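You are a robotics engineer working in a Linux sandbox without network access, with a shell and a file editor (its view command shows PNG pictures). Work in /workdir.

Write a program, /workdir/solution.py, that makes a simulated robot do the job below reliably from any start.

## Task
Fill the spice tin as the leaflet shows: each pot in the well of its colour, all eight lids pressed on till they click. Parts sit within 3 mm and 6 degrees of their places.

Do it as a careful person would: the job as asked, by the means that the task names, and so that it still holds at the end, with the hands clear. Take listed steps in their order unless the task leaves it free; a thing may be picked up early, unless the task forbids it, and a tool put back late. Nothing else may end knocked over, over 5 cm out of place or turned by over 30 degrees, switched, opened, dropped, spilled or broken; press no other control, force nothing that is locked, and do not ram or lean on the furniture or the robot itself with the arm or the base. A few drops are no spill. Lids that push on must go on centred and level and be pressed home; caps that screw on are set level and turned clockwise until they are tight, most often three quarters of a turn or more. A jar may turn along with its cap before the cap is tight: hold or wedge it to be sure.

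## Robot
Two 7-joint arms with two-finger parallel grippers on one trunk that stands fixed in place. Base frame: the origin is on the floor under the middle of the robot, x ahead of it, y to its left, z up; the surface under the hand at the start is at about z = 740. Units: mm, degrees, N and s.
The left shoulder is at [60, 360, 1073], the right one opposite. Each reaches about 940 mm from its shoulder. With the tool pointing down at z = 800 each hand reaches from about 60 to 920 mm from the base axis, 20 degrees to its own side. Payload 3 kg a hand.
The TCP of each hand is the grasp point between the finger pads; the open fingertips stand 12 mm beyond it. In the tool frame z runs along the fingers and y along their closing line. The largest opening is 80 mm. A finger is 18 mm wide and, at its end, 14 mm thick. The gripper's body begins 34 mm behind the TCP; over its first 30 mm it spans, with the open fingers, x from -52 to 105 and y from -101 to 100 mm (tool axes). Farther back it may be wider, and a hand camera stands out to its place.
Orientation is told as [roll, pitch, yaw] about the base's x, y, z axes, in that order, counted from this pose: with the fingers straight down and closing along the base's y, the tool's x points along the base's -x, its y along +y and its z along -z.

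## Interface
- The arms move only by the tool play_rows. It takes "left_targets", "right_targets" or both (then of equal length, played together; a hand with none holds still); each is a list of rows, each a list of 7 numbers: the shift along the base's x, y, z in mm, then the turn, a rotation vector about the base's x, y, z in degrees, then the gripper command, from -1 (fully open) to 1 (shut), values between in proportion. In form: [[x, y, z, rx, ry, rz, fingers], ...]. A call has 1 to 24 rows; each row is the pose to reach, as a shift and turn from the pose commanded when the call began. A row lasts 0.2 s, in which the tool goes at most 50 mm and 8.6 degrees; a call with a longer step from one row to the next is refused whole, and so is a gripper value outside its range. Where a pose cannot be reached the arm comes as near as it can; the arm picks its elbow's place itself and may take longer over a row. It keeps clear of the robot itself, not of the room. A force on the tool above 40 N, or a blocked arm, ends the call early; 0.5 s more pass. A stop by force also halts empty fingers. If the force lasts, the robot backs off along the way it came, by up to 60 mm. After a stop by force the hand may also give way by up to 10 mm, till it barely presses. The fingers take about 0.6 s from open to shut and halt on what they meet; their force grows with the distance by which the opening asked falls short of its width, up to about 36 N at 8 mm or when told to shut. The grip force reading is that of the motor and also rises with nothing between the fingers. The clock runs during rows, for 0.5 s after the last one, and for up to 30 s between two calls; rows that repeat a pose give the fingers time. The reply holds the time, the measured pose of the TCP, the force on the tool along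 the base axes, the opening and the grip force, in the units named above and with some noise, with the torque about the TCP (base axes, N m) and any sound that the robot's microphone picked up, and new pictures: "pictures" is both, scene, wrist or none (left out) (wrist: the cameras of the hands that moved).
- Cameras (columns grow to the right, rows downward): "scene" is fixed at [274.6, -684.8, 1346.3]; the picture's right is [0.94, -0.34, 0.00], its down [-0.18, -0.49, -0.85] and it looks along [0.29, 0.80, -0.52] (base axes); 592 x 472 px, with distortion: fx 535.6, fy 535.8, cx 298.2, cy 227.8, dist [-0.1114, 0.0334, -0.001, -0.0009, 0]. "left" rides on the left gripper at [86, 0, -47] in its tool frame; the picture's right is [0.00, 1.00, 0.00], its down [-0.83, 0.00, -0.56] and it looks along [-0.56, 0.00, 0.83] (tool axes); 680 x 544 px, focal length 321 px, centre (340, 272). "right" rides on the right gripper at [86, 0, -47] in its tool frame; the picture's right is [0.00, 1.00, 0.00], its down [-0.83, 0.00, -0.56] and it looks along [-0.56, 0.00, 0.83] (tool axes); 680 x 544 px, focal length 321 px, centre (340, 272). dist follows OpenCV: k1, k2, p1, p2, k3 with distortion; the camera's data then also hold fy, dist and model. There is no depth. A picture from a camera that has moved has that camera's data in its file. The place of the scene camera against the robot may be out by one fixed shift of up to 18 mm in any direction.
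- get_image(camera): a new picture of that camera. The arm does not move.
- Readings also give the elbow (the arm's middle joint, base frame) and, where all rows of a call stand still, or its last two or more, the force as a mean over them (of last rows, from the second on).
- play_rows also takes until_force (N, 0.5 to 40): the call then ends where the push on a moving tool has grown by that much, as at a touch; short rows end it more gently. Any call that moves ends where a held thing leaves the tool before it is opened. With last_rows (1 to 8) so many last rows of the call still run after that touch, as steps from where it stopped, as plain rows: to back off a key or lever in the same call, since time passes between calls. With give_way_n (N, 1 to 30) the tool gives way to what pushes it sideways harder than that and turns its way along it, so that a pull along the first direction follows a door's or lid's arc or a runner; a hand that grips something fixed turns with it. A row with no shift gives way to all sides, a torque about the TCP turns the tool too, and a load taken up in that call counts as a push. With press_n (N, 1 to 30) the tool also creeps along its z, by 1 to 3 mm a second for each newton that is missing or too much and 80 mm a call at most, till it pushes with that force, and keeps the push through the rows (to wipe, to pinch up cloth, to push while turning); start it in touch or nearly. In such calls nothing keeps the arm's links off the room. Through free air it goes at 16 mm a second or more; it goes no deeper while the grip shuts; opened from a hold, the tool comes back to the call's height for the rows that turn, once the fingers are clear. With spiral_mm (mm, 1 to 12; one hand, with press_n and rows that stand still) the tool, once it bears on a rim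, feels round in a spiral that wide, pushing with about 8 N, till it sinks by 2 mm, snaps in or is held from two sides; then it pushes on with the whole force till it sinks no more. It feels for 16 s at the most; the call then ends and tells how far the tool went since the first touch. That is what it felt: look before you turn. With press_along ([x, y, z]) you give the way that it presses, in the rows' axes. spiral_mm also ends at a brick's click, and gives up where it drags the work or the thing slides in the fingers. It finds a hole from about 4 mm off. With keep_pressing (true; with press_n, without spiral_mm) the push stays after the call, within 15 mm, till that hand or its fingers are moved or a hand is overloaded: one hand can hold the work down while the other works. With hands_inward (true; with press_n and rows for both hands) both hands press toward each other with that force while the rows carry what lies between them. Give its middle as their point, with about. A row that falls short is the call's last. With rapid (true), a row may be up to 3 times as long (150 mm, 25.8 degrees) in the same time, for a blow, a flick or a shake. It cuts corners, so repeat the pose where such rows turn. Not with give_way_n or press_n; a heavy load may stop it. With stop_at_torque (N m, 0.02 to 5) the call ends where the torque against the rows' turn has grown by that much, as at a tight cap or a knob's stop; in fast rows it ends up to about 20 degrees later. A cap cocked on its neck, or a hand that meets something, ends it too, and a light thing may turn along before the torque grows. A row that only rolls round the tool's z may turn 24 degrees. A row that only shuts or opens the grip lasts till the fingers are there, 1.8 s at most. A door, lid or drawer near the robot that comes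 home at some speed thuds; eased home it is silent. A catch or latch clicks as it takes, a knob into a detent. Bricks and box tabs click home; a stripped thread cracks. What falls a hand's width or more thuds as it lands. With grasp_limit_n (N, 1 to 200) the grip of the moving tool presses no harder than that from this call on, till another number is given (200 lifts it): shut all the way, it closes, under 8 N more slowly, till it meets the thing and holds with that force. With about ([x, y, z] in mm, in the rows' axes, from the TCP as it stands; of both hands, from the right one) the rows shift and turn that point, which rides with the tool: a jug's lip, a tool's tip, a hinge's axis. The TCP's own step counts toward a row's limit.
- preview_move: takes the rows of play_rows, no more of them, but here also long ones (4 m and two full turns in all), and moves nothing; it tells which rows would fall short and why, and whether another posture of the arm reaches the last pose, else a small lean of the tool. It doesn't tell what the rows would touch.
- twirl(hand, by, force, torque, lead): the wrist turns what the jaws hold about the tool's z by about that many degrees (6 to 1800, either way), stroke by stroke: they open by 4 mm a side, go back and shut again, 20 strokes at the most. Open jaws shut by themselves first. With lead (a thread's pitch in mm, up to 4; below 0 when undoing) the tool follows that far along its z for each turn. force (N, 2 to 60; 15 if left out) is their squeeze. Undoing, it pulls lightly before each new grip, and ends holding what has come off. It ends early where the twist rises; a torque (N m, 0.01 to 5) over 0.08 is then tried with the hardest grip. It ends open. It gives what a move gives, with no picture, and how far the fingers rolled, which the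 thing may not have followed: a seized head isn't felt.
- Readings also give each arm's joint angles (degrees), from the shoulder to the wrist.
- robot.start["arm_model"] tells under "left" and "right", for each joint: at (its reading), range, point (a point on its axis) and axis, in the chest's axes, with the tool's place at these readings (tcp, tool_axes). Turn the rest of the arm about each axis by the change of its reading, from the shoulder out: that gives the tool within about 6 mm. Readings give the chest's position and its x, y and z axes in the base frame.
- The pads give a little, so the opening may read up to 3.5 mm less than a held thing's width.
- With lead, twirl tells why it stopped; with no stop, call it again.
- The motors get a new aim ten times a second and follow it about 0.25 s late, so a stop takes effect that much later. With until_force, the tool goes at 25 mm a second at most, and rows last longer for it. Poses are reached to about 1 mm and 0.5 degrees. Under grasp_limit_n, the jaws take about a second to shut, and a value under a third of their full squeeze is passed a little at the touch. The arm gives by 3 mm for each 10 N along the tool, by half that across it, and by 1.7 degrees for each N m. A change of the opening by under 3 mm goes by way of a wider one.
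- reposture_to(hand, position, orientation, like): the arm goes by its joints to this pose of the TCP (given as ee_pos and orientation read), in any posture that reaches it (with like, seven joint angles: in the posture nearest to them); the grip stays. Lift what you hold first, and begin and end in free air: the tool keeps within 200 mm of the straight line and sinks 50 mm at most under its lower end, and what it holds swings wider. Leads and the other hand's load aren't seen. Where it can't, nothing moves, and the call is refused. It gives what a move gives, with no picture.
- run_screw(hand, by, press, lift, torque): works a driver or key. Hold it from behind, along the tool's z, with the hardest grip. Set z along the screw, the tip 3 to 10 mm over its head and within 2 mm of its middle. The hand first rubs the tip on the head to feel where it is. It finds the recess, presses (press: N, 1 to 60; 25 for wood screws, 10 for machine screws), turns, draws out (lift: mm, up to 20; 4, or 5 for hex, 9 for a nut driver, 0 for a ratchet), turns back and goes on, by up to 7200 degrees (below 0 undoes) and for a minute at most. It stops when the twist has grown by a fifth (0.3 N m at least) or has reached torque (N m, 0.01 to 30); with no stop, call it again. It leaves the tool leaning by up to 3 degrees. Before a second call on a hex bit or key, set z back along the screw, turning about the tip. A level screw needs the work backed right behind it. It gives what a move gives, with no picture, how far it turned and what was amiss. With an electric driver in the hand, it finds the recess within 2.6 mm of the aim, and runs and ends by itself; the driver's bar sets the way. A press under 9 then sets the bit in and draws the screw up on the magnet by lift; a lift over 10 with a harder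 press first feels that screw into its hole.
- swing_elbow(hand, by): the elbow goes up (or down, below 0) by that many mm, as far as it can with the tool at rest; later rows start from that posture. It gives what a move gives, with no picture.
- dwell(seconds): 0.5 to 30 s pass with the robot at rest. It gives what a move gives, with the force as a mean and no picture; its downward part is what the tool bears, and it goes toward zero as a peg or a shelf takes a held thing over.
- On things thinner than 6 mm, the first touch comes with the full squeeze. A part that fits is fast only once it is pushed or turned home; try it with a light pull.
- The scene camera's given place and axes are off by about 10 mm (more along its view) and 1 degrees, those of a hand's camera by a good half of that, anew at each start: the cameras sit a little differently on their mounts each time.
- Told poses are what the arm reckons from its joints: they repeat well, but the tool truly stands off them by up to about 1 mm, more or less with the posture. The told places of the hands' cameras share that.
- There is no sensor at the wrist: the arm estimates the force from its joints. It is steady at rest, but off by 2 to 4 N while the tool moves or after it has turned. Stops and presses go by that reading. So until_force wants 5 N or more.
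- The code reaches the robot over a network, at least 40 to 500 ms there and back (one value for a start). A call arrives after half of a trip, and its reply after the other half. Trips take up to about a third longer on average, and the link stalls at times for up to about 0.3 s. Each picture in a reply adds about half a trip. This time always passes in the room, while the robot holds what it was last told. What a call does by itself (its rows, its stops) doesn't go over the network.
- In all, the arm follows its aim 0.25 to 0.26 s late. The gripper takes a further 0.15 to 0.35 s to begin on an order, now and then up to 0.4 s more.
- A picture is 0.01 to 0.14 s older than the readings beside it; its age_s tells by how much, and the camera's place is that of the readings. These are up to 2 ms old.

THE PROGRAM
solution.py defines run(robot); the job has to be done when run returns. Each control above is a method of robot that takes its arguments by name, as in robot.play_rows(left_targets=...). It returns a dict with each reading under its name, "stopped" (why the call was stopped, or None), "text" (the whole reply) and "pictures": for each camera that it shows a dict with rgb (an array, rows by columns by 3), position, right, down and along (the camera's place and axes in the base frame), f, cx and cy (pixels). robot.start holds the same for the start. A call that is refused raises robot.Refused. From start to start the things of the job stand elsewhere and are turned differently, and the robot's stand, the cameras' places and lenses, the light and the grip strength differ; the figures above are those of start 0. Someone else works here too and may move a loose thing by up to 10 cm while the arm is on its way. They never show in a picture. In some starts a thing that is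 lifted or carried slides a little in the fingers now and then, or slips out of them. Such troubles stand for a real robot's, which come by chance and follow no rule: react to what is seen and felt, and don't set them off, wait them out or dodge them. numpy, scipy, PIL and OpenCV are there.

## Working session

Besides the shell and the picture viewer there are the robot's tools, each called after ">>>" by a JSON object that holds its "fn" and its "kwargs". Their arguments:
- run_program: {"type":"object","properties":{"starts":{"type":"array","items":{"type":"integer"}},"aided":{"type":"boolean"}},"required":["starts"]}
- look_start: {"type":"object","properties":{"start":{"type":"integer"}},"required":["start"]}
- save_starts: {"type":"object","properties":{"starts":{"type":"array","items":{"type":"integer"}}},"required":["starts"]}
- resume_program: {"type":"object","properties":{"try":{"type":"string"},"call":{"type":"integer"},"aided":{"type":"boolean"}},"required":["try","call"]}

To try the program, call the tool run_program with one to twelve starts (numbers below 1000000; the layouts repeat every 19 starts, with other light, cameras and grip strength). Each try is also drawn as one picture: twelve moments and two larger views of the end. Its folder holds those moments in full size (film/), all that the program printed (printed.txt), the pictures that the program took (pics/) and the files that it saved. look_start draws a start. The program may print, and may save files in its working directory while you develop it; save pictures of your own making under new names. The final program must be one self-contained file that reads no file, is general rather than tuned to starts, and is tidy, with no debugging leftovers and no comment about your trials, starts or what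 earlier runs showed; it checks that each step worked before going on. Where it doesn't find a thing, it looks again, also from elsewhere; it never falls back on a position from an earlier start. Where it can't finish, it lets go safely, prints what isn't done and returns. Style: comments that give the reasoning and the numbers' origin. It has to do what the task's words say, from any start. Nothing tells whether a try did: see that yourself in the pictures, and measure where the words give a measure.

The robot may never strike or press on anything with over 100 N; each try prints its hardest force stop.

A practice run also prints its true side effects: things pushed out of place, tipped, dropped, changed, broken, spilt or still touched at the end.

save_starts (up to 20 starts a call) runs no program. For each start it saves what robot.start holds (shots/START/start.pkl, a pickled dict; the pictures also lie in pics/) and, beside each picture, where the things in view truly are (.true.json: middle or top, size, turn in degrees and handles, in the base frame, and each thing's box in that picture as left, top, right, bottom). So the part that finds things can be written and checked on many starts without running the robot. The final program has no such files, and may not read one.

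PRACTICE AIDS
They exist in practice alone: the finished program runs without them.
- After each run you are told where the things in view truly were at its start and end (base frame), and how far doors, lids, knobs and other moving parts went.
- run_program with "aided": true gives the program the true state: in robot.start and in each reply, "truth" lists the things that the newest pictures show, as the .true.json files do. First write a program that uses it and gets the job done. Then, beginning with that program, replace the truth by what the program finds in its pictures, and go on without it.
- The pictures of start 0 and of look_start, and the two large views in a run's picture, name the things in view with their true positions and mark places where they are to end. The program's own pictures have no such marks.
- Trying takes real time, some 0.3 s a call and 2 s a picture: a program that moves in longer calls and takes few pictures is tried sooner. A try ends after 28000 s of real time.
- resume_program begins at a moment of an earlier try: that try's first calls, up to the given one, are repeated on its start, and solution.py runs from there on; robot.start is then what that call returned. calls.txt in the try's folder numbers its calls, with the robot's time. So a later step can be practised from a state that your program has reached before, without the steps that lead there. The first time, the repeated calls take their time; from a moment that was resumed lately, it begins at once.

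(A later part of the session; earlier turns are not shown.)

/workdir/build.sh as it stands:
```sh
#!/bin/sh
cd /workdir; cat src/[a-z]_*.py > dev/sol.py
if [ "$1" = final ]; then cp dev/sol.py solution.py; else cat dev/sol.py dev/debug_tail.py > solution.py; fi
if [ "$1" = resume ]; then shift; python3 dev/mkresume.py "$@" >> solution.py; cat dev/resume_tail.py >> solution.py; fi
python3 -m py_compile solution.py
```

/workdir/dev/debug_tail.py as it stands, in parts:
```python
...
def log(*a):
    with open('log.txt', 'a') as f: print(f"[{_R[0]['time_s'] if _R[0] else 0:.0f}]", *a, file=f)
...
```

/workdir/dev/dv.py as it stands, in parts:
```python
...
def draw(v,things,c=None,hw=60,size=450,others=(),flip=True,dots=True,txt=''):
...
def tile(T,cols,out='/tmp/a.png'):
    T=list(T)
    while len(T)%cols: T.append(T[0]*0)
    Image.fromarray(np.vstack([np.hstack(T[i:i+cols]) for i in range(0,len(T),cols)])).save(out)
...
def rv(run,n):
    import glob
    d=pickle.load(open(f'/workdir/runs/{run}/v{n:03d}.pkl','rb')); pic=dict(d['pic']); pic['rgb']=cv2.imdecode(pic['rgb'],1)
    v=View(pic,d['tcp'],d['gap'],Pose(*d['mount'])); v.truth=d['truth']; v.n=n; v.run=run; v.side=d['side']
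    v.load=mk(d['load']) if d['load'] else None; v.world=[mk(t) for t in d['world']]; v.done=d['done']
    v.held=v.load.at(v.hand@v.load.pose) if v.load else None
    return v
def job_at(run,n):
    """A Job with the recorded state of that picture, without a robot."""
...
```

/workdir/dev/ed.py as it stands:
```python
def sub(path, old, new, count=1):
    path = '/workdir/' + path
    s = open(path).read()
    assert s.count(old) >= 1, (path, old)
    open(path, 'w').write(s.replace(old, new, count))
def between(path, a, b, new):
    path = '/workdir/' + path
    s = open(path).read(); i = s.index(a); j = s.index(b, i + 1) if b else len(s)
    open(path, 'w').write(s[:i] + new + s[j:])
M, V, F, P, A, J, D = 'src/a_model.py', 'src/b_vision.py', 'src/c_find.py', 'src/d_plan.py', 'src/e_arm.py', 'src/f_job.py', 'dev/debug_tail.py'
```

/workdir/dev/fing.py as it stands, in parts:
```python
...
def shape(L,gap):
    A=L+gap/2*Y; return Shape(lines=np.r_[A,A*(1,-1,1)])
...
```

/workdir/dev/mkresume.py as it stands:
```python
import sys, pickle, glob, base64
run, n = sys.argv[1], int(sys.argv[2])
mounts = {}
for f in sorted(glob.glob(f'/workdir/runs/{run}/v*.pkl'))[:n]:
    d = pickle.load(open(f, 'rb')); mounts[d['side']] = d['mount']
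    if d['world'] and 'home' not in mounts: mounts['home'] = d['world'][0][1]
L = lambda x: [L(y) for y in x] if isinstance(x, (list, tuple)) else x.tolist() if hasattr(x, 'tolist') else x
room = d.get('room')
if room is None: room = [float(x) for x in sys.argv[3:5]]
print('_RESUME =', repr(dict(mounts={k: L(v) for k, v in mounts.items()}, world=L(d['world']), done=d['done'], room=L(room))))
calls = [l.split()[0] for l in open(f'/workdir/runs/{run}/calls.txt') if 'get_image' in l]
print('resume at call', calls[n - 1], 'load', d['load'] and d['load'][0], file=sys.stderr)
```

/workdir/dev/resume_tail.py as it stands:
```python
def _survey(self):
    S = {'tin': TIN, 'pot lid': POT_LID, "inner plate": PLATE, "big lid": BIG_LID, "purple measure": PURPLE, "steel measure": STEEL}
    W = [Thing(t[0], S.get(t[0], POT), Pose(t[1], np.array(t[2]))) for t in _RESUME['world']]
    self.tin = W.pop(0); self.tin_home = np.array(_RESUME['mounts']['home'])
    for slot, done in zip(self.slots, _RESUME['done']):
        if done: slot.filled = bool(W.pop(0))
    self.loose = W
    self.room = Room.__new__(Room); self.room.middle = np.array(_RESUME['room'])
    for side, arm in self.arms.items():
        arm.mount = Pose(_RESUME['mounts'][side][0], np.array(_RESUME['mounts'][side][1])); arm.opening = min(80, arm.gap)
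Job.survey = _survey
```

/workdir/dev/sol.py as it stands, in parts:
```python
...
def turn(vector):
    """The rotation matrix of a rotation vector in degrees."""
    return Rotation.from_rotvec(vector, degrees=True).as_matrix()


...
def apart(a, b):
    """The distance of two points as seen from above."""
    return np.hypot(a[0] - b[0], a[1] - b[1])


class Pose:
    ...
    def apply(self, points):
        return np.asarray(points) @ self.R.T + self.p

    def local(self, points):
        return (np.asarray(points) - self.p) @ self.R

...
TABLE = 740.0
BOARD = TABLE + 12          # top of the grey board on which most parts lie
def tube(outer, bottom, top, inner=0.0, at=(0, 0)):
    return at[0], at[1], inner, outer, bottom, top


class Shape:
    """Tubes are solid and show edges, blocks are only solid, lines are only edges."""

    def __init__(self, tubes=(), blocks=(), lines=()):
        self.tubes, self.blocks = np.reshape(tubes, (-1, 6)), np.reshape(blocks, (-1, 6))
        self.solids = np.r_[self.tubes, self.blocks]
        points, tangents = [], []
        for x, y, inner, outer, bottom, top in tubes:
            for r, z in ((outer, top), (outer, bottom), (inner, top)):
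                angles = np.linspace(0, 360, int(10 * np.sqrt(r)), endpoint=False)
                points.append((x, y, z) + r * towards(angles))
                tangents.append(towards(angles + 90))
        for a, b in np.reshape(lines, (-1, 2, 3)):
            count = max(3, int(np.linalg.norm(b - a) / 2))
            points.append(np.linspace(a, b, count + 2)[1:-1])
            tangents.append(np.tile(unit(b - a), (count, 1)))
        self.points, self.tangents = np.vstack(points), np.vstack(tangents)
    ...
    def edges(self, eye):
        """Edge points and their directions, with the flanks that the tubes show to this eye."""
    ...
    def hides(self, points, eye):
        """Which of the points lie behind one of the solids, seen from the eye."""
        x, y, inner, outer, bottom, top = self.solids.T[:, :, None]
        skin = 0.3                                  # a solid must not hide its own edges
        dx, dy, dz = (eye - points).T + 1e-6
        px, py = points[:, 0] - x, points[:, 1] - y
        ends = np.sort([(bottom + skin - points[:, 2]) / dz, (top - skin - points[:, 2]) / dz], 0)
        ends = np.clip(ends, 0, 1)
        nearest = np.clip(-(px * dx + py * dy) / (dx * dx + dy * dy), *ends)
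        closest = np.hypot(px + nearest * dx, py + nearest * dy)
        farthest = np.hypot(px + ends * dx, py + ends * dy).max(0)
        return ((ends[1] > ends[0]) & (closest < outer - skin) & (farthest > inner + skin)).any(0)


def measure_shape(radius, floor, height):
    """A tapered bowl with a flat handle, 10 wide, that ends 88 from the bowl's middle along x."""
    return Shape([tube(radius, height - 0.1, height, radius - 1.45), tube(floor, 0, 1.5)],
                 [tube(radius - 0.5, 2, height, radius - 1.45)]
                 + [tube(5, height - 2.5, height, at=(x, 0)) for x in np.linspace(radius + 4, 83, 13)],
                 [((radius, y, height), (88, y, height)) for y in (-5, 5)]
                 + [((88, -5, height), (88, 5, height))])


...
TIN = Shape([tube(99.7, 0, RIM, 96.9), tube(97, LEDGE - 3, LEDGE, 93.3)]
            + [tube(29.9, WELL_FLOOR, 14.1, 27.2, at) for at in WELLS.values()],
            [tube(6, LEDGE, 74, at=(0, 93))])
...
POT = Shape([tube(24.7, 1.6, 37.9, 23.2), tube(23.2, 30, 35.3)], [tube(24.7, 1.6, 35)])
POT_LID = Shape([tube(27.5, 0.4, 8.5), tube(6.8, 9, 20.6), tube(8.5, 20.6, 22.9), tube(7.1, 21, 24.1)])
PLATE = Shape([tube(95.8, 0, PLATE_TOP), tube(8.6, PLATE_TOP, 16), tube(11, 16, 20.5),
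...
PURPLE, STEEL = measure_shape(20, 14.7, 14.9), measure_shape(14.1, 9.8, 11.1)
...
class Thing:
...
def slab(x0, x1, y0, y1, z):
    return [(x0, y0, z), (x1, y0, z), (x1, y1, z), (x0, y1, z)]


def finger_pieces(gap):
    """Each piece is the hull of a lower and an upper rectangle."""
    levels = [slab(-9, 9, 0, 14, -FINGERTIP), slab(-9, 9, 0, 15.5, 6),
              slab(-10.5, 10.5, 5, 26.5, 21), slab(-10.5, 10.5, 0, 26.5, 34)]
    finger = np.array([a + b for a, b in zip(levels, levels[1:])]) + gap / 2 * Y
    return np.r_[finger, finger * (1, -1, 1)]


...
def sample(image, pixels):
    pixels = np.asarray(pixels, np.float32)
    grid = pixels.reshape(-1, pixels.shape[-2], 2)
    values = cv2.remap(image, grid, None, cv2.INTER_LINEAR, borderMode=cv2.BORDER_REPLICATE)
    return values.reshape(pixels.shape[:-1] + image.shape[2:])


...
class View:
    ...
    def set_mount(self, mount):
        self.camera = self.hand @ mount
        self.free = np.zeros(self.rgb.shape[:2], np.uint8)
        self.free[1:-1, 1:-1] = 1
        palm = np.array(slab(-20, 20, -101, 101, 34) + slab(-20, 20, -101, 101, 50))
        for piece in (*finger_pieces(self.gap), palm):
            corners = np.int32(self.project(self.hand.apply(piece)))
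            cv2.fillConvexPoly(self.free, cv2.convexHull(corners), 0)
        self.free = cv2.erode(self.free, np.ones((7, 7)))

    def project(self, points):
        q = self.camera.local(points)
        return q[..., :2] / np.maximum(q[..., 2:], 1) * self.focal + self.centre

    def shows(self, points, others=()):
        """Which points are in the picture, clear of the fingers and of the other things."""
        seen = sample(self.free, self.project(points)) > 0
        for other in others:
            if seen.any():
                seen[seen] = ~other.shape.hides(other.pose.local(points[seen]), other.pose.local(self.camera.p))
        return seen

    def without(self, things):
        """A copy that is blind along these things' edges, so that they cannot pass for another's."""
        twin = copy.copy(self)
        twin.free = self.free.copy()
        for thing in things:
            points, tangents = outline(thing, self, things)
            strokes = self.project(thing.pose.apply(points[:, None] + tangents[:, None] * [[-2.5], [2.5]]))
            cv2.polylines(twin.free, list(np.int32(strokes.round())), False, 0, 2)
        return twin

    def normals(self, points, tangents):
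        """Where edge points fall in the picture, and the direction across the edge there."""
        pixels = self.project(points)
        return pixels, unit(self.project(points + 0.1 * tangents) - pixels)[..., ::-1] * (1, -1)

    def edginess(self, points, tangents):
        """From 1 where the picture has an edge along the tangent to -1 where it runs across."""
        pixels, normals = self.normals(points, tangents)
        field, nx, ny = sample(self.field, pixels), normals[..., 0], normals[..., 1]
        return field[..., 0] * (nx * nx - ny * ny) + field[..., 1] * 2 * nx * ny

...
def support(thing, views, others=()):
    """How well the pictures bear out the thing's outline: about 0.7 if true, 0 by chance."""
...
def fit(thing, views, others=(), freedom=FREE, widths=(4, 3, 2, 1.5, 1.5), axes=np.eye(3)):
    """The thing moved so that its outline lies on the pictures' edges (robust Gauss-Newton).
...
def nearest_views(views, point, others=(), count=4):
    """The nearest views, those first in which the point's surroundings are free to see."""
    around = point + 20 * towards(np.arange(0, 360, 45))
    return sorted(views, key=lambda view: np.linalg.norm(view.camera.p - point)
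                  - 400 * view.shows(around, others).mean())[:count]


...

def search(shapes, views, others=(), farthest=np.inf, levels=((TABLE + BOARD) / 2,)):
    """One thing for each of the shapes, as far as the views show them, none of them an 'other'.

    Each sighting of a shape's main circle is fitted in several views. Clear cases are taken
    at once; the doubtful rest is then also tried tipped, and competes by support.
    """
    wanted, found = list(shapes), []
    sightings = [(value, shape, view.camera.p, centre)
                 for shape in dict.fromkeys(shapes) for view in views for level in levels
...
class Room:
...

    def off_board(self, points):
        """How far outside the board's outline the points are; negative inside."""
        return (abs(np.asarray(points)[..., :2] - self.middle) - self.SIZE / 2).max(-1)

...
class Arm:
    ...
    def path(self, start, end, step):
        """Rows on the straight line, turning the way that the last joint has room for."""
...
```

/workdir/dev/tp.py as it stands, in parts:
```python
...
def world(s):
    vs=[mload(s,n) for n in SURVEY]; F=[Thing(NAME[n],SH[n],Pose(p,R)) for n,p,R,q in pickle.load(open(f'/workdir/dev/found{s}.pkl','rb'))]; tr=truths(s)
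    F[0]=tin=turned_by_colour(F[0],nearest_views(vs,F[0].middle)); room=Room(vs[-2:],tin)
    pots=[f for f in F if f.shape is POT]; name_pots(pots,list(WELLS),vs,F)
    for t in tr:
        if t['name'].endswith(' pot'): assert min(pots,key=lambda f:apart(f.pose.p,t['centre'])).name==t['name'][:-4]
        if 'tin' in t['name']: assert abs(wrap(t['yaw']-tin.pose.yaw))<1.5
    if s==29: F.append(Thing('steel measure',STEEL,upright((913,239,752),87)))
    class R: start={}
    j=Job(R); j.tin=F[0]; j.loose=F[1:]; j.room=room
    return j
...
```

```bash
cd /workdir && for r in runs/019*; do echo == $r; grep -vE "recheck|tin \[|STOCK|FIND" $r/log.txt | cut -c1-215; done
```

```text
== runs/019_start57
[126] !! SETBACK in pick the fingers missed it
[126] !! skip the fingers missed it
[150]   picked [ -5.9  -0.2 -19.5] [24.4  0.5] 38.6 [ 21  58   9  81   5  16 -26]
[189] DATA ('purple measure', [27, 28, 29, 30, 31, 32], [580.0, 75.0, 752.0])
[203]   picked [ -9.5   0.2 -24.2] [24.3  0.1] 15.5 [ -5  30   1 144  -6 -19  -1]
[206] !! elbow [192.0, 553.9, 1299.9]
[211] !! elbow [293.0, 516.0, 1241.0]
[215] !! elbow [312.0, 525.1, 1199.1]
[217] !! elbow [315.1, 525.8, 1192.0]
[219] !! elbow [315.1, 525.8, 1192.0]
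[235] DATA ('pot lid', [37, 38, 39], [640.0, 400.0, 752.0])
[244] !! elbow [240.9, 520.0, 1293.1]
[247] !! elbow [259.1, 557.2, 1240.8]
[249] !! elbow [259.1, 557.2, 1240.8]
[249]   picked [ -8.9  -0.  -23.5] [24.3  0.2] 15.4 [ -59   51   62  145 -116   52  119]
[253] !! elbow [279.1, 571.0, 1192.1]
[271]     play l {} left [-0.5 -0.3  0.6] F [1.3, 0.3, -2.8] gap 79.9 ['the left wrist leant on something, up to 6 N']
[281] DATA ('pot lid', [44, 45, 46], [420.0, -75.0, 740.0])
[296]   picked [ -9.2   0.2 -24. ] [24.2  0.1] 15.4 [   5   21   -2  145  104   18 -146]
[302]     play l {} left [  80.5 -122.7    3.3] F [-0.5, 1.3, -0.8] gap 15.4 ['left hand out of reach, approached as far as the arm can: row 5 (row 5: joint 6, 7 at its end (1 is at the sho']
[303] !! skip the left arm fell short
[304]     play l {} left [  15.9 -249.6   -8.8] F [-0.5, 0.4, 0.0] gap 15.4 ['left hand out of reach, approached as far as the arm can: row 2 (row 2: joint 6, 7 at its end (1 is at the sho']
[306] !! SETBACK in play a move was refused (row 1 steps farther than a row can; nothing moved)
[308]     play l {} left [  16.6 -259.9   -9.2] F [0.5, 1.8, -0.4] gap 15.4 ['left hand out of reach, approached as far as the arm can: row 2 (row 2: joint 6, 7 at its end (1 is at the sho']
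[309] !! SETBACK in play a move was refused (row 1 steps farther than a row can; nothing moved)
[314]     play l {'until_force': 6} left [ -0.6   0.4 -50.9] F [-1.9, 0.0, 0.6] gap 15.4 ['stopped in row 17 (left hand): the force on the tool changed by as much as was asked; the commanded pose now l']
[320]     play l {} left [-64.4  60.   48.8] F [2.8, -2.1, -0.9] gap 20.4 ['left hand out of reach, approached as far as the arm can: row 9 (row 9: joint 5, 6 at its end (1 is at the sho']
[320] !! SETBACK in play a move was refused (row 1 steps farther than a row can; nothing moved)
[320] END ['salt pot', 'chilli pot', 'turmeric pot', 'mustard pot', 'curry leaf pot', 'dal pot', 'cumin pot', "salt pot's lid", "chilli pot's lid", "turmeric pot's lid", "mustard pot's lid", "curry leaf pot's lid", 
== runs/019_start58
[102]   picked [ -6.8  -0.2 -19.4] [28.6  0. ] 38.4 [ 13  50  17 103  14   0 -41]
[137] DATA ('purple measure', [27, 28, 29, 30, 31], [560.0, 75.0, 752.0])
[151]   picked [ -5.7  -0.1 -21.4] [28.7  0. ] 24.4 [-23  43  33 120  52  -6 -89]
[175] DATA ('steel measure', [36, 37, 38], [580.0, -100.0, 752.0])
[194]   picked [ -9.4   0.7 -24.3] [24.2  0. ] 15.4 [-91 -38 136 143 -33 -13  81]
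[197] !! SETBACK in play it slipped out of the fingers
[197] !! skip it slipped out of the fingers
[213]   picked [ -9.4   0.3 -24.4] [24.5 -0. ] 15.4 [-149  -39  141  143  -46  -32   47]
[259] DATA ('pot lid', [45, 46, 47], [420.0, 0.0, 740.0])
[272]   picked [ -7.1   0.5 -24. ] [19.5  0. ] 15.3 [ 21  28  17 152  15 -20 -23]
[287] !! elbow [306.9, 477.0, 1252.1]
[289] !! elbow [311.9, 478.9, 1244.0]
[290] !! elbow [311.9, 478.9, 1244.0]
[292] !! elbow [288.9, 499.1, 1260.1]
[293] !! elbow [264.1, 484.0, 1296.1]
[294] !! elbow [264.1, 484.0, 1296.1]
[295] !! elbow [264.1, 484.0, 1296.1]
[308] DATA ('pot lid', [52, 53, 54, 55, 56], [640.0, 275.0, 752.0])
[321]   picked [-13.8  -0.  -37.8] [24.5 -0.2] 48.4 [-11  27  23 150  14 -21 -27]
[324] !! elbow [229.9, 511.1, 1308.1]
[329] !! elbow [322.1, 499.9, 1208.8]
[339] !! elbow [347.0, 475.0, 1177.1]
[340] !! elbow [333.0, 470.9, 1214.0]
[341] !! elbow [333.0, 470.9, 1214.0]
[343] !! elbow [333.0, 470.9, 1214.0]
[359] DATA ('turmeric', [61, 62, 63, 64, 65, 66], [740.0, 275.0, 752.0])
[372]   picked [-13.4   1.  -37.2] [24.2 -0.5] 48.4 [-29  28   0 150  -3 -23   1]
[383]   load 69 0.64 0.67 0.67 [-13.3   0.2 -37.1] axis [24.2 -0.4] gap 48.4 err [0.1 0.  0.6] tilt 0.0/0
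[402] Traceback (most recent call last):
  File "solution.py", line 1624, in run
    try: _run(robot)
         ~~~~^^^^^^^
  File "solution.py", line 1546, in run
    job.work()
    ~~~~~~~~^^
  File "solution.py", line 1644, in _work
    self.lower_to(place @ spin); arm.load = None; arm.set_opening(80)
                  ~~~~~~^~~~~~
  File "solution.py", line 62, in __matmul__
    return Pose(self.apply(other.p), self.R @ other.R)
                           ^^^^^^^
AttributeError: 'NoneType' object has no attribute 'p'

[402] END ['salt pot', 'chilli pot', 'turmeric pot', 'mustard pot', 'curry leaf pot', 'dal pot', 'cumin pot', "salt pot's lid", "chilli pot's lid", "turmeric pot's lid", "mustard pot's lid", "curry leaf pot's lid", 
== runs/019_start63
[113]   picked [ -4.3  -0.5 -20.8] [28.5  0.4] 24.5 [ -11   67   12   55    2   84 -153]
[128]     play l {} left [ 65.8 -10.9  17.5] F [-1.1, 0.7, -0.7] gap 79.9 ['left hand out of reach, approached as far as the arm can: row 1 (row 1: the arm is stretched; short by 16.0 mm']
[128] !! skip the left arm fell short
[142]     play l {'until_force': 8} left [  0.9   1.  -27.6] F [0.5, 0.8, 0.2] gap 28.1 ['stopped in row 4 (left hand): FORCE']
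[142] !! SETBACK in pick something is in the hand's way
[142] !! skip something is in the hand's way
[155]   picked [ -8.5  -0.1 -24.3] [24.2 -0. ] 15.1 [ 22  31 -15 143 -26 -21  24]
[171]     play l {'until_force': 6} left [-0.4  0.8 -2.7] F [0.6, -1.1, -0.6] gap 15.1 ['stopped in row 9 (left hand): FORCE']
[174]     play l {} left [51.7 -0.5 13.8] F [0.6, -0.2, -0.8] gap 79.9 ['left hand out of reach, approached as far as the arm can: row 1 (row 1: the arm is stretched; short by 13.0 mm']
[174] !! skip the left arm fell short
[185] !! skip it is not where it was
[206]   picked [ -9.1   0.2 -23.5] [24.1  0. ] 15.1 [ -4  35  15 136  26 -18 -29]
[246] DATA ('pot lid', [33, 34, 35, 36, 37, 38], [620.0, 25.0, 752.0])
[259]   picked [-13.7  -0.3 -38.1] [23.9  0.4] 48.2 [ 38  45   1 105 -10   4   9]
[271]     play l {'until_force': 8} left [-2.4  1.3 -5.1] F [0.1, 0.9, -1.6] gap 48.2 ['the left wrist leant on something, up to 31 N']
[272]     play l {} left [-1.3  0.7 -2.5] F [-0.4, 0.8, -0.2] gap 79.9 ['the left wrist leant on something, up to 36 N']
[274]     play l {} left [ 0.6 -0.7  1.9] F [0.2, 0.4, -0.4] gap 79.9 ['the left wrist leant on something, up to 16 N']
[284] DATA ('chilli', [43, 44, 45], [420.0, -75.0, 740.0])
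[300]   picked [-13.4   1.  -37.9] [24.  -0.3] 48.2 [  16   27  -31  138  120   17 -118]
[318]     play l {} left [27.  -7.   7.1] F [0.3, -0.4, 0.0] gap 79.9 ['left hand out of reach, approached as far as the arm can: row 2 (row 2: the arm is stretched; short by 29.0 mm']
[318] !! skip the left arm fell short
[334]   picked [-13.7  -0.2 -37.5] [24.3 -0.1] 48.2 [ 13  30  20 149  24 -25 -24]
[349]     play l {} left [0.  0.1 0. ] F [1.6, 0.7, -0.8] gap 79.9 ['heard: thud']
[385] DATA ('cumin', [52, 53, 54, 55, 56, 57, 58], [764.0, 168.0, 832.0])
[391] END ['salt pot', 'chilli pot', 'turmeric pot', 'mustard pot', 'curry leaf pot', 'dal pot', 'cumin pot', "salt pot's lid", "chilli pot's lid", "turmeric pot's lid", "mustard pot's lid", "curry leaf pot's lid", 
== runs/019_start65
[104]   picked [ -2.4   0.1 -19.1] [ 9.9 -0.4] 38.7 [   2   67   18   56  -10   63 -127]
[121]     play r {} left [38.5 -0.1 11.2] F [-1.5, -1.1, -1.9] gap 79.8 ['right hand out of reach, approached as far as the arm can: row 2 (row 2: the arm is stretched; short by 40.0 m']
[121] !! skip the right arm fell short
[142]   picked [ -5.1  -0.8 -21.1] [28.6  0.1] 24.6 [ 16  50  -9  99 -41   4  61]
[146] !! SETBACK in play it slipped out of the fingers
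[146] !! skip it slipped out of the fingers
[168]   picked [ -8.6  -0.2 -24. ] [24.   0.4] 15.7 [ 33  36   0 129  -2 -10   3]
[180]     play r {'until_force': 8} left [-1.6 -0.7 -2.9] F [0.5, 1.0, 0.2] gap 15.7 ['the right wrist leant on something, up to 19 N']
[181]     play r {} left [-0.1 -0.1 -0.3] F [1.7, 1.1, 0.9] gap 80.0 ['the right wrist leant on something, up to 27 N']
[182]     play r {} left [ 49.8 -36.7  16.3] F [2.0, 1.0, 1.0] gap 80.0 ['the right wrist leant on something, up to 12 N', 'stopped in row 2 (right hand): the arm was blocked; the commanded pose is now the measured 
[182] !! skip the right arm was stopped (stopped in row 2 (right hand): the arm was blocked; the commanded pose is now the measured one)
[202]   picked [ -9.1  -0.5 -24.6] [24.2  0.1] 15.7 [ 41  37 -18 122 -68  -9  74]
[234] DATA ('pot lid', [32, 33, 34], [480.0, 100.0, 740.0])
[251]   picked [ -9.2  -0.3 -24. ] [24.2  0.2] 15.7 [ 10  36 -19 130 -26 -10  44]
[310] DATA ('pot lid', [39, 40, 41, 42, 43], [580.0, -100.0, 752.0])
[326]   picked [-13.1   0.3 -37.5] [24.2  0. ] 48.3 [ 27  53  17  92  -9  13 -19]
[365] DATA ('turmeric', [48, 49, 50], [420.0, 25.0, 740.0])
[380]   picked [-13.5   0.1 -37.1] [24.2 -0.4] 48.6 [   8   23   14  138  119    6 -145]
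[418] DATA ('salt', [55, 56, 57, 58], [580.0, 50.0, 752.0])
[438]   picked [-13.6   0.  -37.6] [24.1  0.3] 48.3 [ 12  42   7 110  27   4 -45]
[495] DATA ('dal', [63, 64, 65, 66, 67, 68, 69, 70], [734.0, -28.0, 832.0])
[500] END ['salt pot', 'chilli pot', 'turmeric pot', 'mustard pot', 'curry leaf pot', 'dal pot', 'cumin pot', "salt pot's lid", "chilli pot's lid", "turmeric pot's lid", "mustard pot's lid", "curry leaf pot's lid", 
```

```bash
cd /workdir && cat > dev/fallen.py <<'EOF'
import re,glob
from dv import *
KEY={'pot lid':'pot lid','purple measure':'purple','steel measure':'steel'}
def cases():
    C=[]
    for f in sorted(glob.glob('/workdir/runs/019*/log.txt')):
        run=f.split('/')[-2]
        for l in open(f):
            if 'DATA' in l:
                name,ns,p=eval(l.split('DATA ')[1]); C.append((run,name,ns,p))
    C.append(('018_start48','steel measure',list(range(13,19)),[571,72,752]))
    return C
def truth_of(vs):
    T={(t['name'],tuple(t['centre'])):t for v in vs for t in v.truth}
    return list(T.values())
if __name__=='__main__':
    T=[]; seen=set()
    for run,name,ns,p in cases():
        vs=[rv(run,n) for n in ns]
        for t in truth_of(vs):
            k=(run,t['name'],round(t['centre'][0]/10),round(t['centre'][1]/10))
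            if t['tilt']>22 and k not in seen:
                v=nearest_views(vs,np.array(t['centre']))[0]
                if not v.shows(np.array([t['centre']])).all(): continue
                seen.add(k); print(len(T),run,ns,t['name'],t['centre'],t['tilt'],t['yaw'])
                T.append(draw(v,[],t['centre'],60,300,txt=f"{len(T)} {t['tilt']}"))
    tile(T,5)
EOF
cd dev; python3 fallen.py
```

```text
0 019_start57 [37, 38, 39] pot lid [595.0, 423.0, 766.0] 143 -117.0
1 019_start57 [44, 45, 46] pot lid [454.0, -69.0, 754.0] 143 -162.0
2 019_start58 [45, 46, 47] pot lid [319.0, -31.0, 754.0] 143 168.0
3 019_start58 [52, 53, 54, 55, 56] dal pot [470.0, 461.0, 767.0] 25 -147.0
4 019_start58 [52, 53, 54, 55, 56] pot lid [620.0, 324.0, 766.0] 143 -28.0
5 019_start63 [33, 34, 35, 36, 37, 38] pot lid [458.0, -104.0, 754.0] 143 -124.0
6 019_start63 [43, 44, 45] pot lid [447.0, -132.0, 754.0] 143 -68.0
7 019_start63 [52, 53, 54, 55, 56, 57, 58] cumin pot [766.0, 200.0, 786.0] 111 32.0
8 019_start65 [32, 33, 34] purple measure [519.0, 98.0, 754.0] 84 89.0
9 019_start65 [32, 33, 34] pot lid [426.0, 98.0, 754.0] 143 -169.0
10 019_start65 [32, 33, 34] pot lid [470.0, 38.0, 752.0] 180 73.0
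11 019_start65 [48, 49, 50] turmeric pot [439.0, 1.0, 769.0] 42 101.0
12 018_start48 [13, 14, 15, 16, 17, 18] small steel measure [536.0, -37.0, 750.0] 84 -95.0
```

View /tmp/a.png

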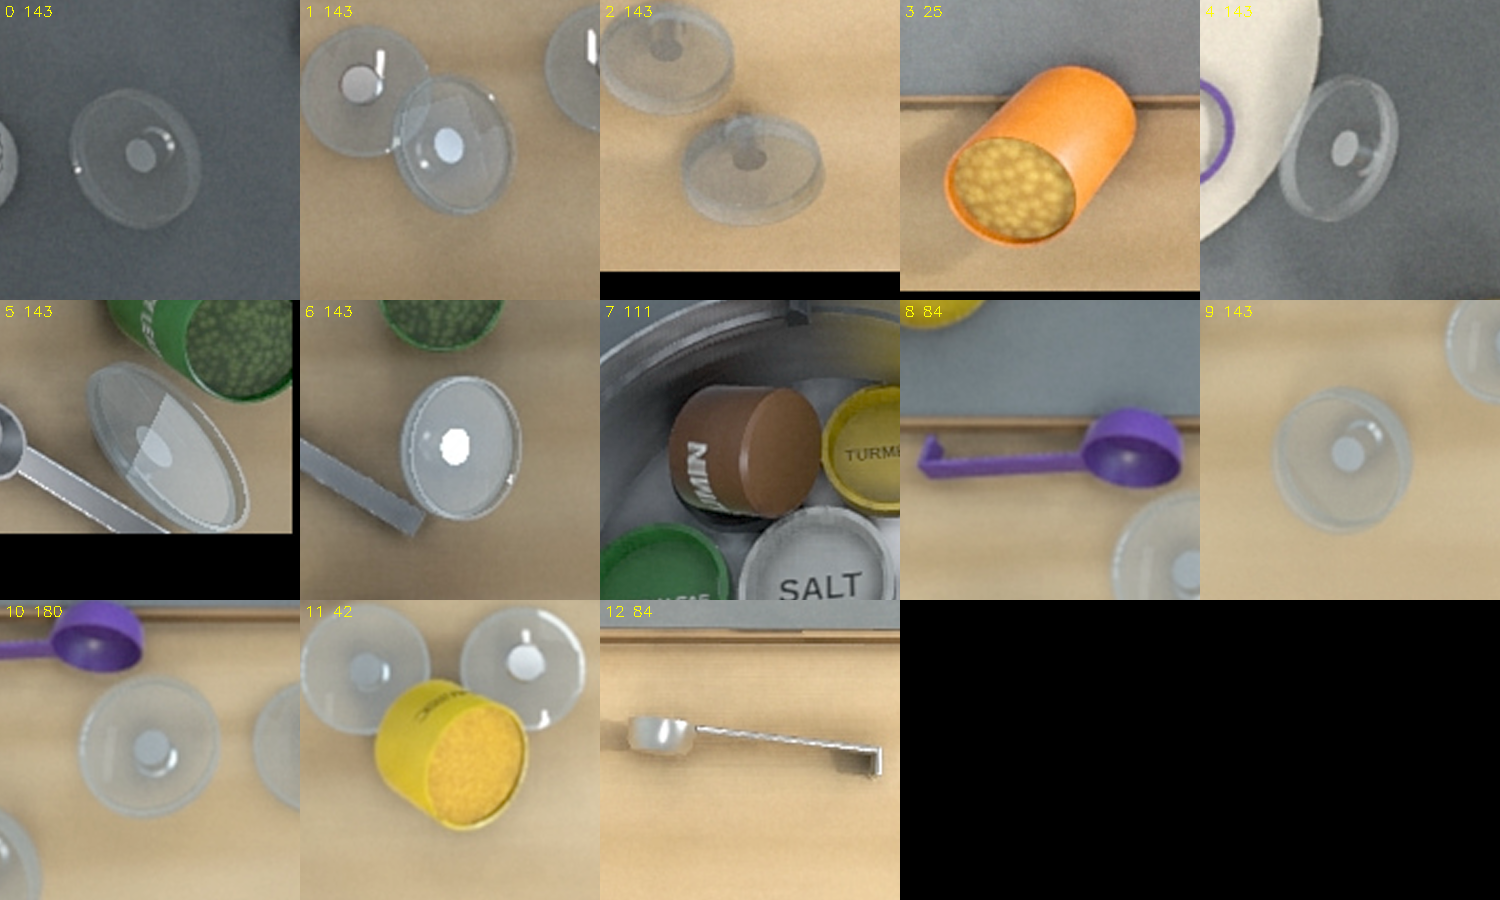

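```bash
cd /workdir && cat > /tmp/e.py <<'EOF'
import sys; sys.path.insert(0,'dev')
from ed import *
sub(M, '''    """Tubes are solid and show edges, blocks are only solid, lines are only edges."""

    def __init__(self, tubes=(), blocks=(), lines=()):
''', '''    """Tubes are solid and show edges, blocks are only solid, lines are only edges.

    The first tube is the part's body. If that is of glass, it hides nothing from below.
    """

    def __init__(self, tubes=(), blocks=(), lines=(), glass=False):
        self.glass = glass
''')
sub(M, '''        x, y, inner, outer, bottom, top = self.solids.T[:, :, None]
        skin''', '''        x, y, inner, outer, bottom, top = self.solids[int(self.glass and eye[2] < 0):].T[:, :, None]
        skin''')
sub(M, 'tube(7.1, 21, 24.1)])', 'tube(7.1, 21, 24.1)], glass=True)')
sub(M, '''"""A tapered bowl with a flat handle, 10 wide, that ends 88 from the bowl's middle along x."""''', '''"""A tapered bowl with a flat handle, 10 wide, that ends in a foot 88 from the bowl's middle along x."""''')
sub(M, '''                 + [((88, -5, height), (88, 5, height))])''', '''                 + [((88, y, 0), (88, y, height)) for y in (-5, 5)] + [((88, -5, height), (88, 5, height))])''')
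sub(V, '''    def normals(self, points''', '''    def blurred(self, sigma):
        """A copy whose edges are felt from this many pixels away."""
        twin = copy.copy(self)
        twin.field = cv2.GaussianBlur(self.field * self.free[..., None], (0, 0), sigma)
        return twin

    def normals(self, points''')
sub(F, 'def search(', '''def unexplained(views, spots, count):
    """The few spots about which all the views that see them show the most edges."""
    strengths = []
    for view in views:
        strength = cv2.GaussianBlur((view.blurred(1.5).field ** 2).sum(2), (0, 0), 12)
        strengths.append(np.where(view.shows(spots), np.log(sample(strength, view.project(spots)) + 1e-4), np.nan))
    strengths = np.array(strengths) - np.nanmedian(strengths)
    score, best = np.nansum(strengths, 0) / (np.isfinite(strengths).sum(0) + 1), []
    for _ in range(count):
        best.append(spots[score.argmax()])
        score[apart(spots.T, best[-1]) < 50] = -np.inf
    return best


def tumbled(shape, spot, views, others):
    """The best fit of the shape in any attitude near the spot, and its support.

    Many random poses each climb toward the views' edges, which are blurred less and less;
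    after each round the worse ones drop out.
    """
    chance = np.random.default_rng(0)
    count = 12000 if shape.round else 60000
    some = np.linspace(0, len(shape.points) - 1, 60).astype(int)
    pivot = shape.points.mean(0)
    points, tangents = shape.points[some] - pivot, shape.tangents[some]
    R = Rotation.random(count, chance).as_matrix()
    p = spot + chance.uniform(-1, 1, (count, 3)) * (35, 35, 12)
    blinkered, tries = [view.without(others) for view in views], 1
    for blur, keep in ((5, 600), (5, 300), (4, 150), (3, 80), (2, 40), (1.5, 20)):
        soft = [view.blurred(blur) for view in blinkered]
        value = np.concatenate([sum(view.edginess(points @ R[part].mT + p[part, None], tangents @ R[part].mT).sum(1) for view in soft)
                                for part in np.array_split(np.arange(len(p)), len(p) // 500 + 1)]).reshape(-1, tries)
        best = (np.arange(len(value)) * tries + value.argmax(1))[np.argsort(-value.max(1))[:keep]]
        winners, tries = [Pose(p[i], R[i]) for i in best], 20
        steps = chance.normal(0, blur / 2, (keep, tries, 6)) * (np.arange(tries) > 0)[:, None]
        shifts, spins = np.split(steps.reshape(-1, 6), 2, axis=1)
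        p = np.repeat(p[best], tries, 0) + shifts
        R = np.repeat(R[best], tries, 0) @ turn(np.degrees(spins / np.sqrt(points.var(0).sum() - points.var(0))))
    fits = [fit(Thing("", shape, pose @ Pose(R=flip) @ Pose(-pivot)), blinkered, others)
            for pose in winners for flip in (np.eye(3), turn(180 * X))]
    return max(((thing, support(thing, blinkered, others)) for thing in fits), key=lambda result: result[1])


def search(''')
EOF
python3 /tmp/e.py && ./build.sh && python3 -c "import numpy,scipy,sys;print(numpy.__version__,scipy.__version__,sys.version)" && cat > dev/tf.py <<'EOF'
import time
from fallen import *
cv2.setNumThreads(1)
MID={POT:(0,0,19),POT_LID:(0,0,12),PURPLE:(34,0,7.4),STEEL:(37,0,5.4)}
def shape_of(n): return POT_LID if n=='pot lid' else PURPLE if 'purple' in n else STEEL if 'steel' in n else POT if n.endswith(' pot') else None
def items():
    seen=set()
    for run,name,ns,p in cases():
        vs=[rv(run,n) for n in ns]
        for t in truth_of(vs):
            k=(run,t['name'],round(t['centre'][0]/10),round(t['centre'][1]/10)); sh=shape_of(t['name'])
            if sh and k not in seen and (t['tilt']>22 or not any(apart(o.pose.apply(MID.get(o.shape,0*Z)),t['centre'])<15 for o in vs[0].world if o.name!='ghost')) and sum(v.shows(np.array([t['centre']]))[0] for v in vs)>1:
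                seen.add(k); yield run,ns,t
def one(a):
    run,ns,t=a; vs=[rv(run,n) for n in ns]; sh=shape_of(t['name']); c=np.array(t['centre']); t0=time.time()
    oth=[o for o in vs[0].world if o.name!='ghost' and (o.shape is TIN or np.linalg.norm(o.middle-c)>15)]
    spots=np.array(list(itertools.product(c[0]+np.arange(-110,170,6),c[1]+np.arange(-150,130,6),(758,776))))
    S=unexplained([v.without(oth) for v in vs],spots,8); d=[apart(s,c) for s in S]; k=int(np.argmin(d))
    o=f"{run} {ns[0]} {t['name']} tilt {t['tilt']} rank {k} d {d[k]:.0f} dz {S[k][2]-c[2]:.0f} "
    R=[]
    for s in [S[k]]+[s for s,x in zip(S,d) if x>70][:2]:
        near=[x for x in oth if apart(x.pose.p,s)<x.shape.radius+sh.radius+60]
        R.append(tumbled(sh,s,nearest_views(vs,s,near),near))
    th,val=R[0]
    return o+f"sup {val:.2f} err {th.pose.apply(MID[sh])-c} tilt {th.pose.tilt:.0f} false {[(round(float(v),2),round(x.pose.tilt)) for x,v in R[1:]]} {time.time()-t0:.0f}s", draw(nearest_views(vs,c)[0],[th],c,60,260)
if __name__=='__main__':
    from multiprocessing import Pool
    T=[]
    for o,im in Pool(2).imap(one,list(items())): print(len(T),o,flush=True); T.append(im)
    tile(T,6)
EOF
cd dev; time python3 tf.py
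```

```text
2.3.5 1.16.1 3.13.15 (main, Aug  5 2026, 12:25:43) [GCC 15.3.0]
0 019_start57 27 small steel measure tilt 0 rank 6 d 21 dz 1 sup 0.80 err [-0.12  2.97  0.17] tilt 2 false [(0.71, 48), (0.7, 134)] 10s
1 019_start57 27 purple measure tilt 9 rank 0 d 29 dz 2 sup 0.86 err [-0.06  2.31 -0.9 ] tilt 10 false [(0.57, 95), (0.47, 5)] 11s
2 019_start57 37 pot lid tilt 143 rank 4 d 62 dz -8 sup 0.36 err [-70.86  -5.35 -12.85] tilt 91 false [(0.37, 76), (0.42, 89)] 4s
3 019_start57 44 pot lid tilt 143 rank 5 d 14 dz 4 sup 0.54 err [ 1.92  1.47 -3.39] tilt 156 false [(0.69, 72), (0.67, 108)] 5s
4 019_start58 27 purple measure tilt 0 rank 1 d 22 dz -1 sup 0.78 err [ 0.34  0.96 -0.24] tilt 3 false [(0.51, 34), (0.35, 35)] 11s
5 019_start58 36 small steel measure tilt 0 rank 3 d 30 dz 19 sup 0.66 err [-3.41 -3.38 28.41] tilt 78 false [(0.71, 91), (0.7, 91)] 8s
6 019_start58 45 pot lid tilt 143 rank 5 d 26 dz 4 sup 0.42 err [37.39 33.51 -1.43] tilt 159 false [(0.58, 80), (0.67, 80)] 4s
7 019_start58 52 pot lid tilt 143 rank 0 d 13 dz 10 sup 0.38 err [ 9.62 26.05 13.99] tilt 105 false [(0.5, 78), (0.64, 11)] 6s
8 019_start58 61 turmeric pot tilt 0 rank 4 d 18 dz 5 sup 0.81 err [-0.67  0.3   0.2 ] tilt 1 false [(0.6, 120), (0.62, 120)] 5s
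9 019_start63 33 small steel measure tilt 0 rank 3 d 7 dz 13 sup 0.75 err [ 0.38 -0.    0.08] tilt 1 false [(0.57, 98), (0.58, 96)] 11s
10 019_start63 33 purple measure tilt 0 rank 4 d 14 dz -1 sup 0.53 err [ -5.72 -20.84 -36.11] tilt 64 false [(0.5, 83), (0.53, 157)] 11s
11 019_start63 33 pot lid tilt 143 rank 5 d 28 dz 4 sup 0.43 err [ 5.41 -3.17 14.34] tilt 59 false [(0.46, 90), (0.41, 128)] 6s
12 019_start63 33 pot lid tilt 0 rank 6 d 73 dz 12 sup 0.45 err [ 69.58 -31.74  -8.2 ] tilt 44 false [(0.49, 83), (0.53, 66)] 6s
13 019_start63 43 chilli pot tilt 0 rank 7 d 27 dz -1 sup 0.74 err [0.41 1.39 2.39] tilt 7 false [(0.71, 70), (0.71, 70)] 4s
14 019_start63 43 pot lid tilt 143 rank 4 d 41 dz 4 sup 0.55 err [-11.36  46.83 -10.69] tilt 85 false [(0.68, 71), (0.68, 71)] 4s
15 019_start63 52 cumin pot tilt 111 rank 6 d 69 dz -28 sup 0.63 err [-39.39 -91.23 -29.39] tilt 22 false [(0.66, 63), (0.56, 26)] 5s
16 019_start65 32 small steel measure tilt 0 rank 0 d 18 dz 1 sup 0.68 err [  1.4  -29.25   3.52] tilt 39 false [(0.5, 133), (0.73, 28)] 8s
17 019_start65 32 purple measure tilt 84 rank 0 d 12 dz 4 sup 0.76 err [ 5.2  50.12 -4.6 ] tilt 64 false [(0.7, 66), (0.72, 66)] 9s
18 019_start65 32 pot lid tilt 143 rank 7 d 74 dz 4 sup 0.72 err [ 45.17 -61.26  -2.7 ] tilt 172 false [(0.71, 67), (0.65, 67)] 4s
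19 019_start65 32 pot lid tilt 180 rank 5 d 34 dz 24 sup 0.69 err [43.65 71.93 14.24] tilt 66 false [(0.72, 68), (0.66, 116)] 4s
20 019_start65 48 turmeric pot tilt 42 rank 6 d 27 dz -11 sup 0.80 err [-0.23 -0.01 -0.6 ] tilt 42 false [(0.73, 71), (0.75, 72)] 4s
21 019_start65 55 salt pot tilt 0 rank 2 d 20 dz 5 sup 0.84 err [ 0.48 -0.55  2.33] tilt 179 false [(0.62, 97), (0.66, 12)] 5s
22 019_start65 63 dal pot tilt 0 rank 5 d 14 dz -17 sup 0.60 err [-1.67 -6.17 -6.94] tilt 4 false [(0.77, 1), (0.57, 17)] 5s
23 018_start48 13 small steel measure tilt 84 rank 5 d 25 dz 26 sup 0.72 err [ 33.22 -69.08  16.19] tilt 66 false [(0.66, 115), (0.67, 113)] 11s
real	1m29.621s
user	2m44.437s
sys	0m0.480s
```

```bash
cd /workdir && cat > /tmp/e.py <<'EOF'
import sys; sys.path.insert(0,'dev')
from ed import *
sub(V, '''        for piece in (*finger_pieces(self.gap), palm):
            corners = np.int32(self.project(self.hand.apply(piece)))
            cv2.fillConvexPoly(self.free, cv2.convexHull(corners), 0)
        self.free = cv2.erode(self.free, np.ones((7, 7)))
''', '''        self.blank(self.hand.apply([*finger_pieces(self.gap), palm]))
        self.free = cv2.erode(self.free, np.ones((7, 7)))

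    def blank(self, pieces):
        """Disregard what lies within the outlines of these sets of points."""
        for piece in pieces:
            cv2.fillConvexPoly(self.free, cv2.convexHull(np.int32(self.project(piece))), 0)
''')
sub(V, '''    def without(self, things):
        """A copy that is blind along these things' edges, so that they cannot pass for another's."""
        twin = copy.copy(self)
        twin.free = self.free.copy()
''', '''    def without(self, things, pieces=()):
        """A copy that is blind along these things' edges, so that they cannot pass for another's."""
        twin = copy.copy(self)
        twin.free = self.free.copy()
        twin.blank(piece for piece in pieces if self.camera.local(piece)[:, 2].min() > 20)
''')
sub(V, '''        """A copy whose edges are felt from this many pixels away."""
        twin = copy.copy(self)
        twin.field = cv2.GaussianBlur(self.field * self.free[..., None], (0, 0), sigma)
''', '''        """A copy whose edges are felt from this many pixels away, with the wood's grain taken out."""
        twin, free = copy.copy(self), np.float32(self.free)[..., None]
        grain = cv2.blur(self.field * free, (51, 51)) / (cv2.blur(free, (51, 51))[..., None] + 0.01)
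        twin.field = cv2.GaussianBlur((self.field - grain) * free, (0, 0), sigma)
''')
sub(F, '''    def off_board(self, points):''', '''    def edge_pieces(self):
        """Short boxes that cover the board's edge."""
        corners = np.c_[self.middle + self.SIZE / 2 * [(-1, -1), (1, -1), (1, 1), (-1, 1), (-1, -1)], np.zeros(5)]
        posts = np.linspace(corners[:-1], corners[1:], 15)[:, :, None] + (slab(-4, 4, -4, 4, TABLE) + slab(-4, 4, -4, 4, BOARD))
        return np.concatenate([posts[:-1], posts[1:]], 2).reshape(-1, 16, 3)

    def off_board(self, points):''')
EOF
python3 /tmp/e.py && ./build.sh && cat > /tmp/t.py <<'EOF'
import sys; sys.path.insert(0,'/workdir/dev')
from tf import *
T=[]
for run,n,c in (('019_start57',38,(595,423,766)),('019_start65',33,(426,98,754)),('019_start63',55,(766,200,786)),('018_start48',14,(536,-37,750))):
    v=nearest_views([rv(run,k) for k in (n-1,n,n+1)],np.array(c,float))[0]; j=job_at(run,n); oth=[o for o in v.world if o.name!='ghost']
    b=v.without(oth,[*j.room.edge_pieces(),*[o.points for o in j.loose if o.name!='ghost']]); f=np.linalg.norm(b.blurred(1.5).field,axis=2)
    im=np.dstack([np.uint8(np.clip(f*400,0,255))]*3); im[b.free==0]=(60,0,0); cv2.circle(im,tuple(np.int32(v.project(np.array(c,float)))),60,(0,255,0))
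    T+=[cv2.resize(v.rgb,(400,320)),cv2.resize(im,(400,320),interpolation=cv2.INTER_AREA)]
tile(T,4)
EOF
python3 /tmp/t.py
```

```text
(no output)
```

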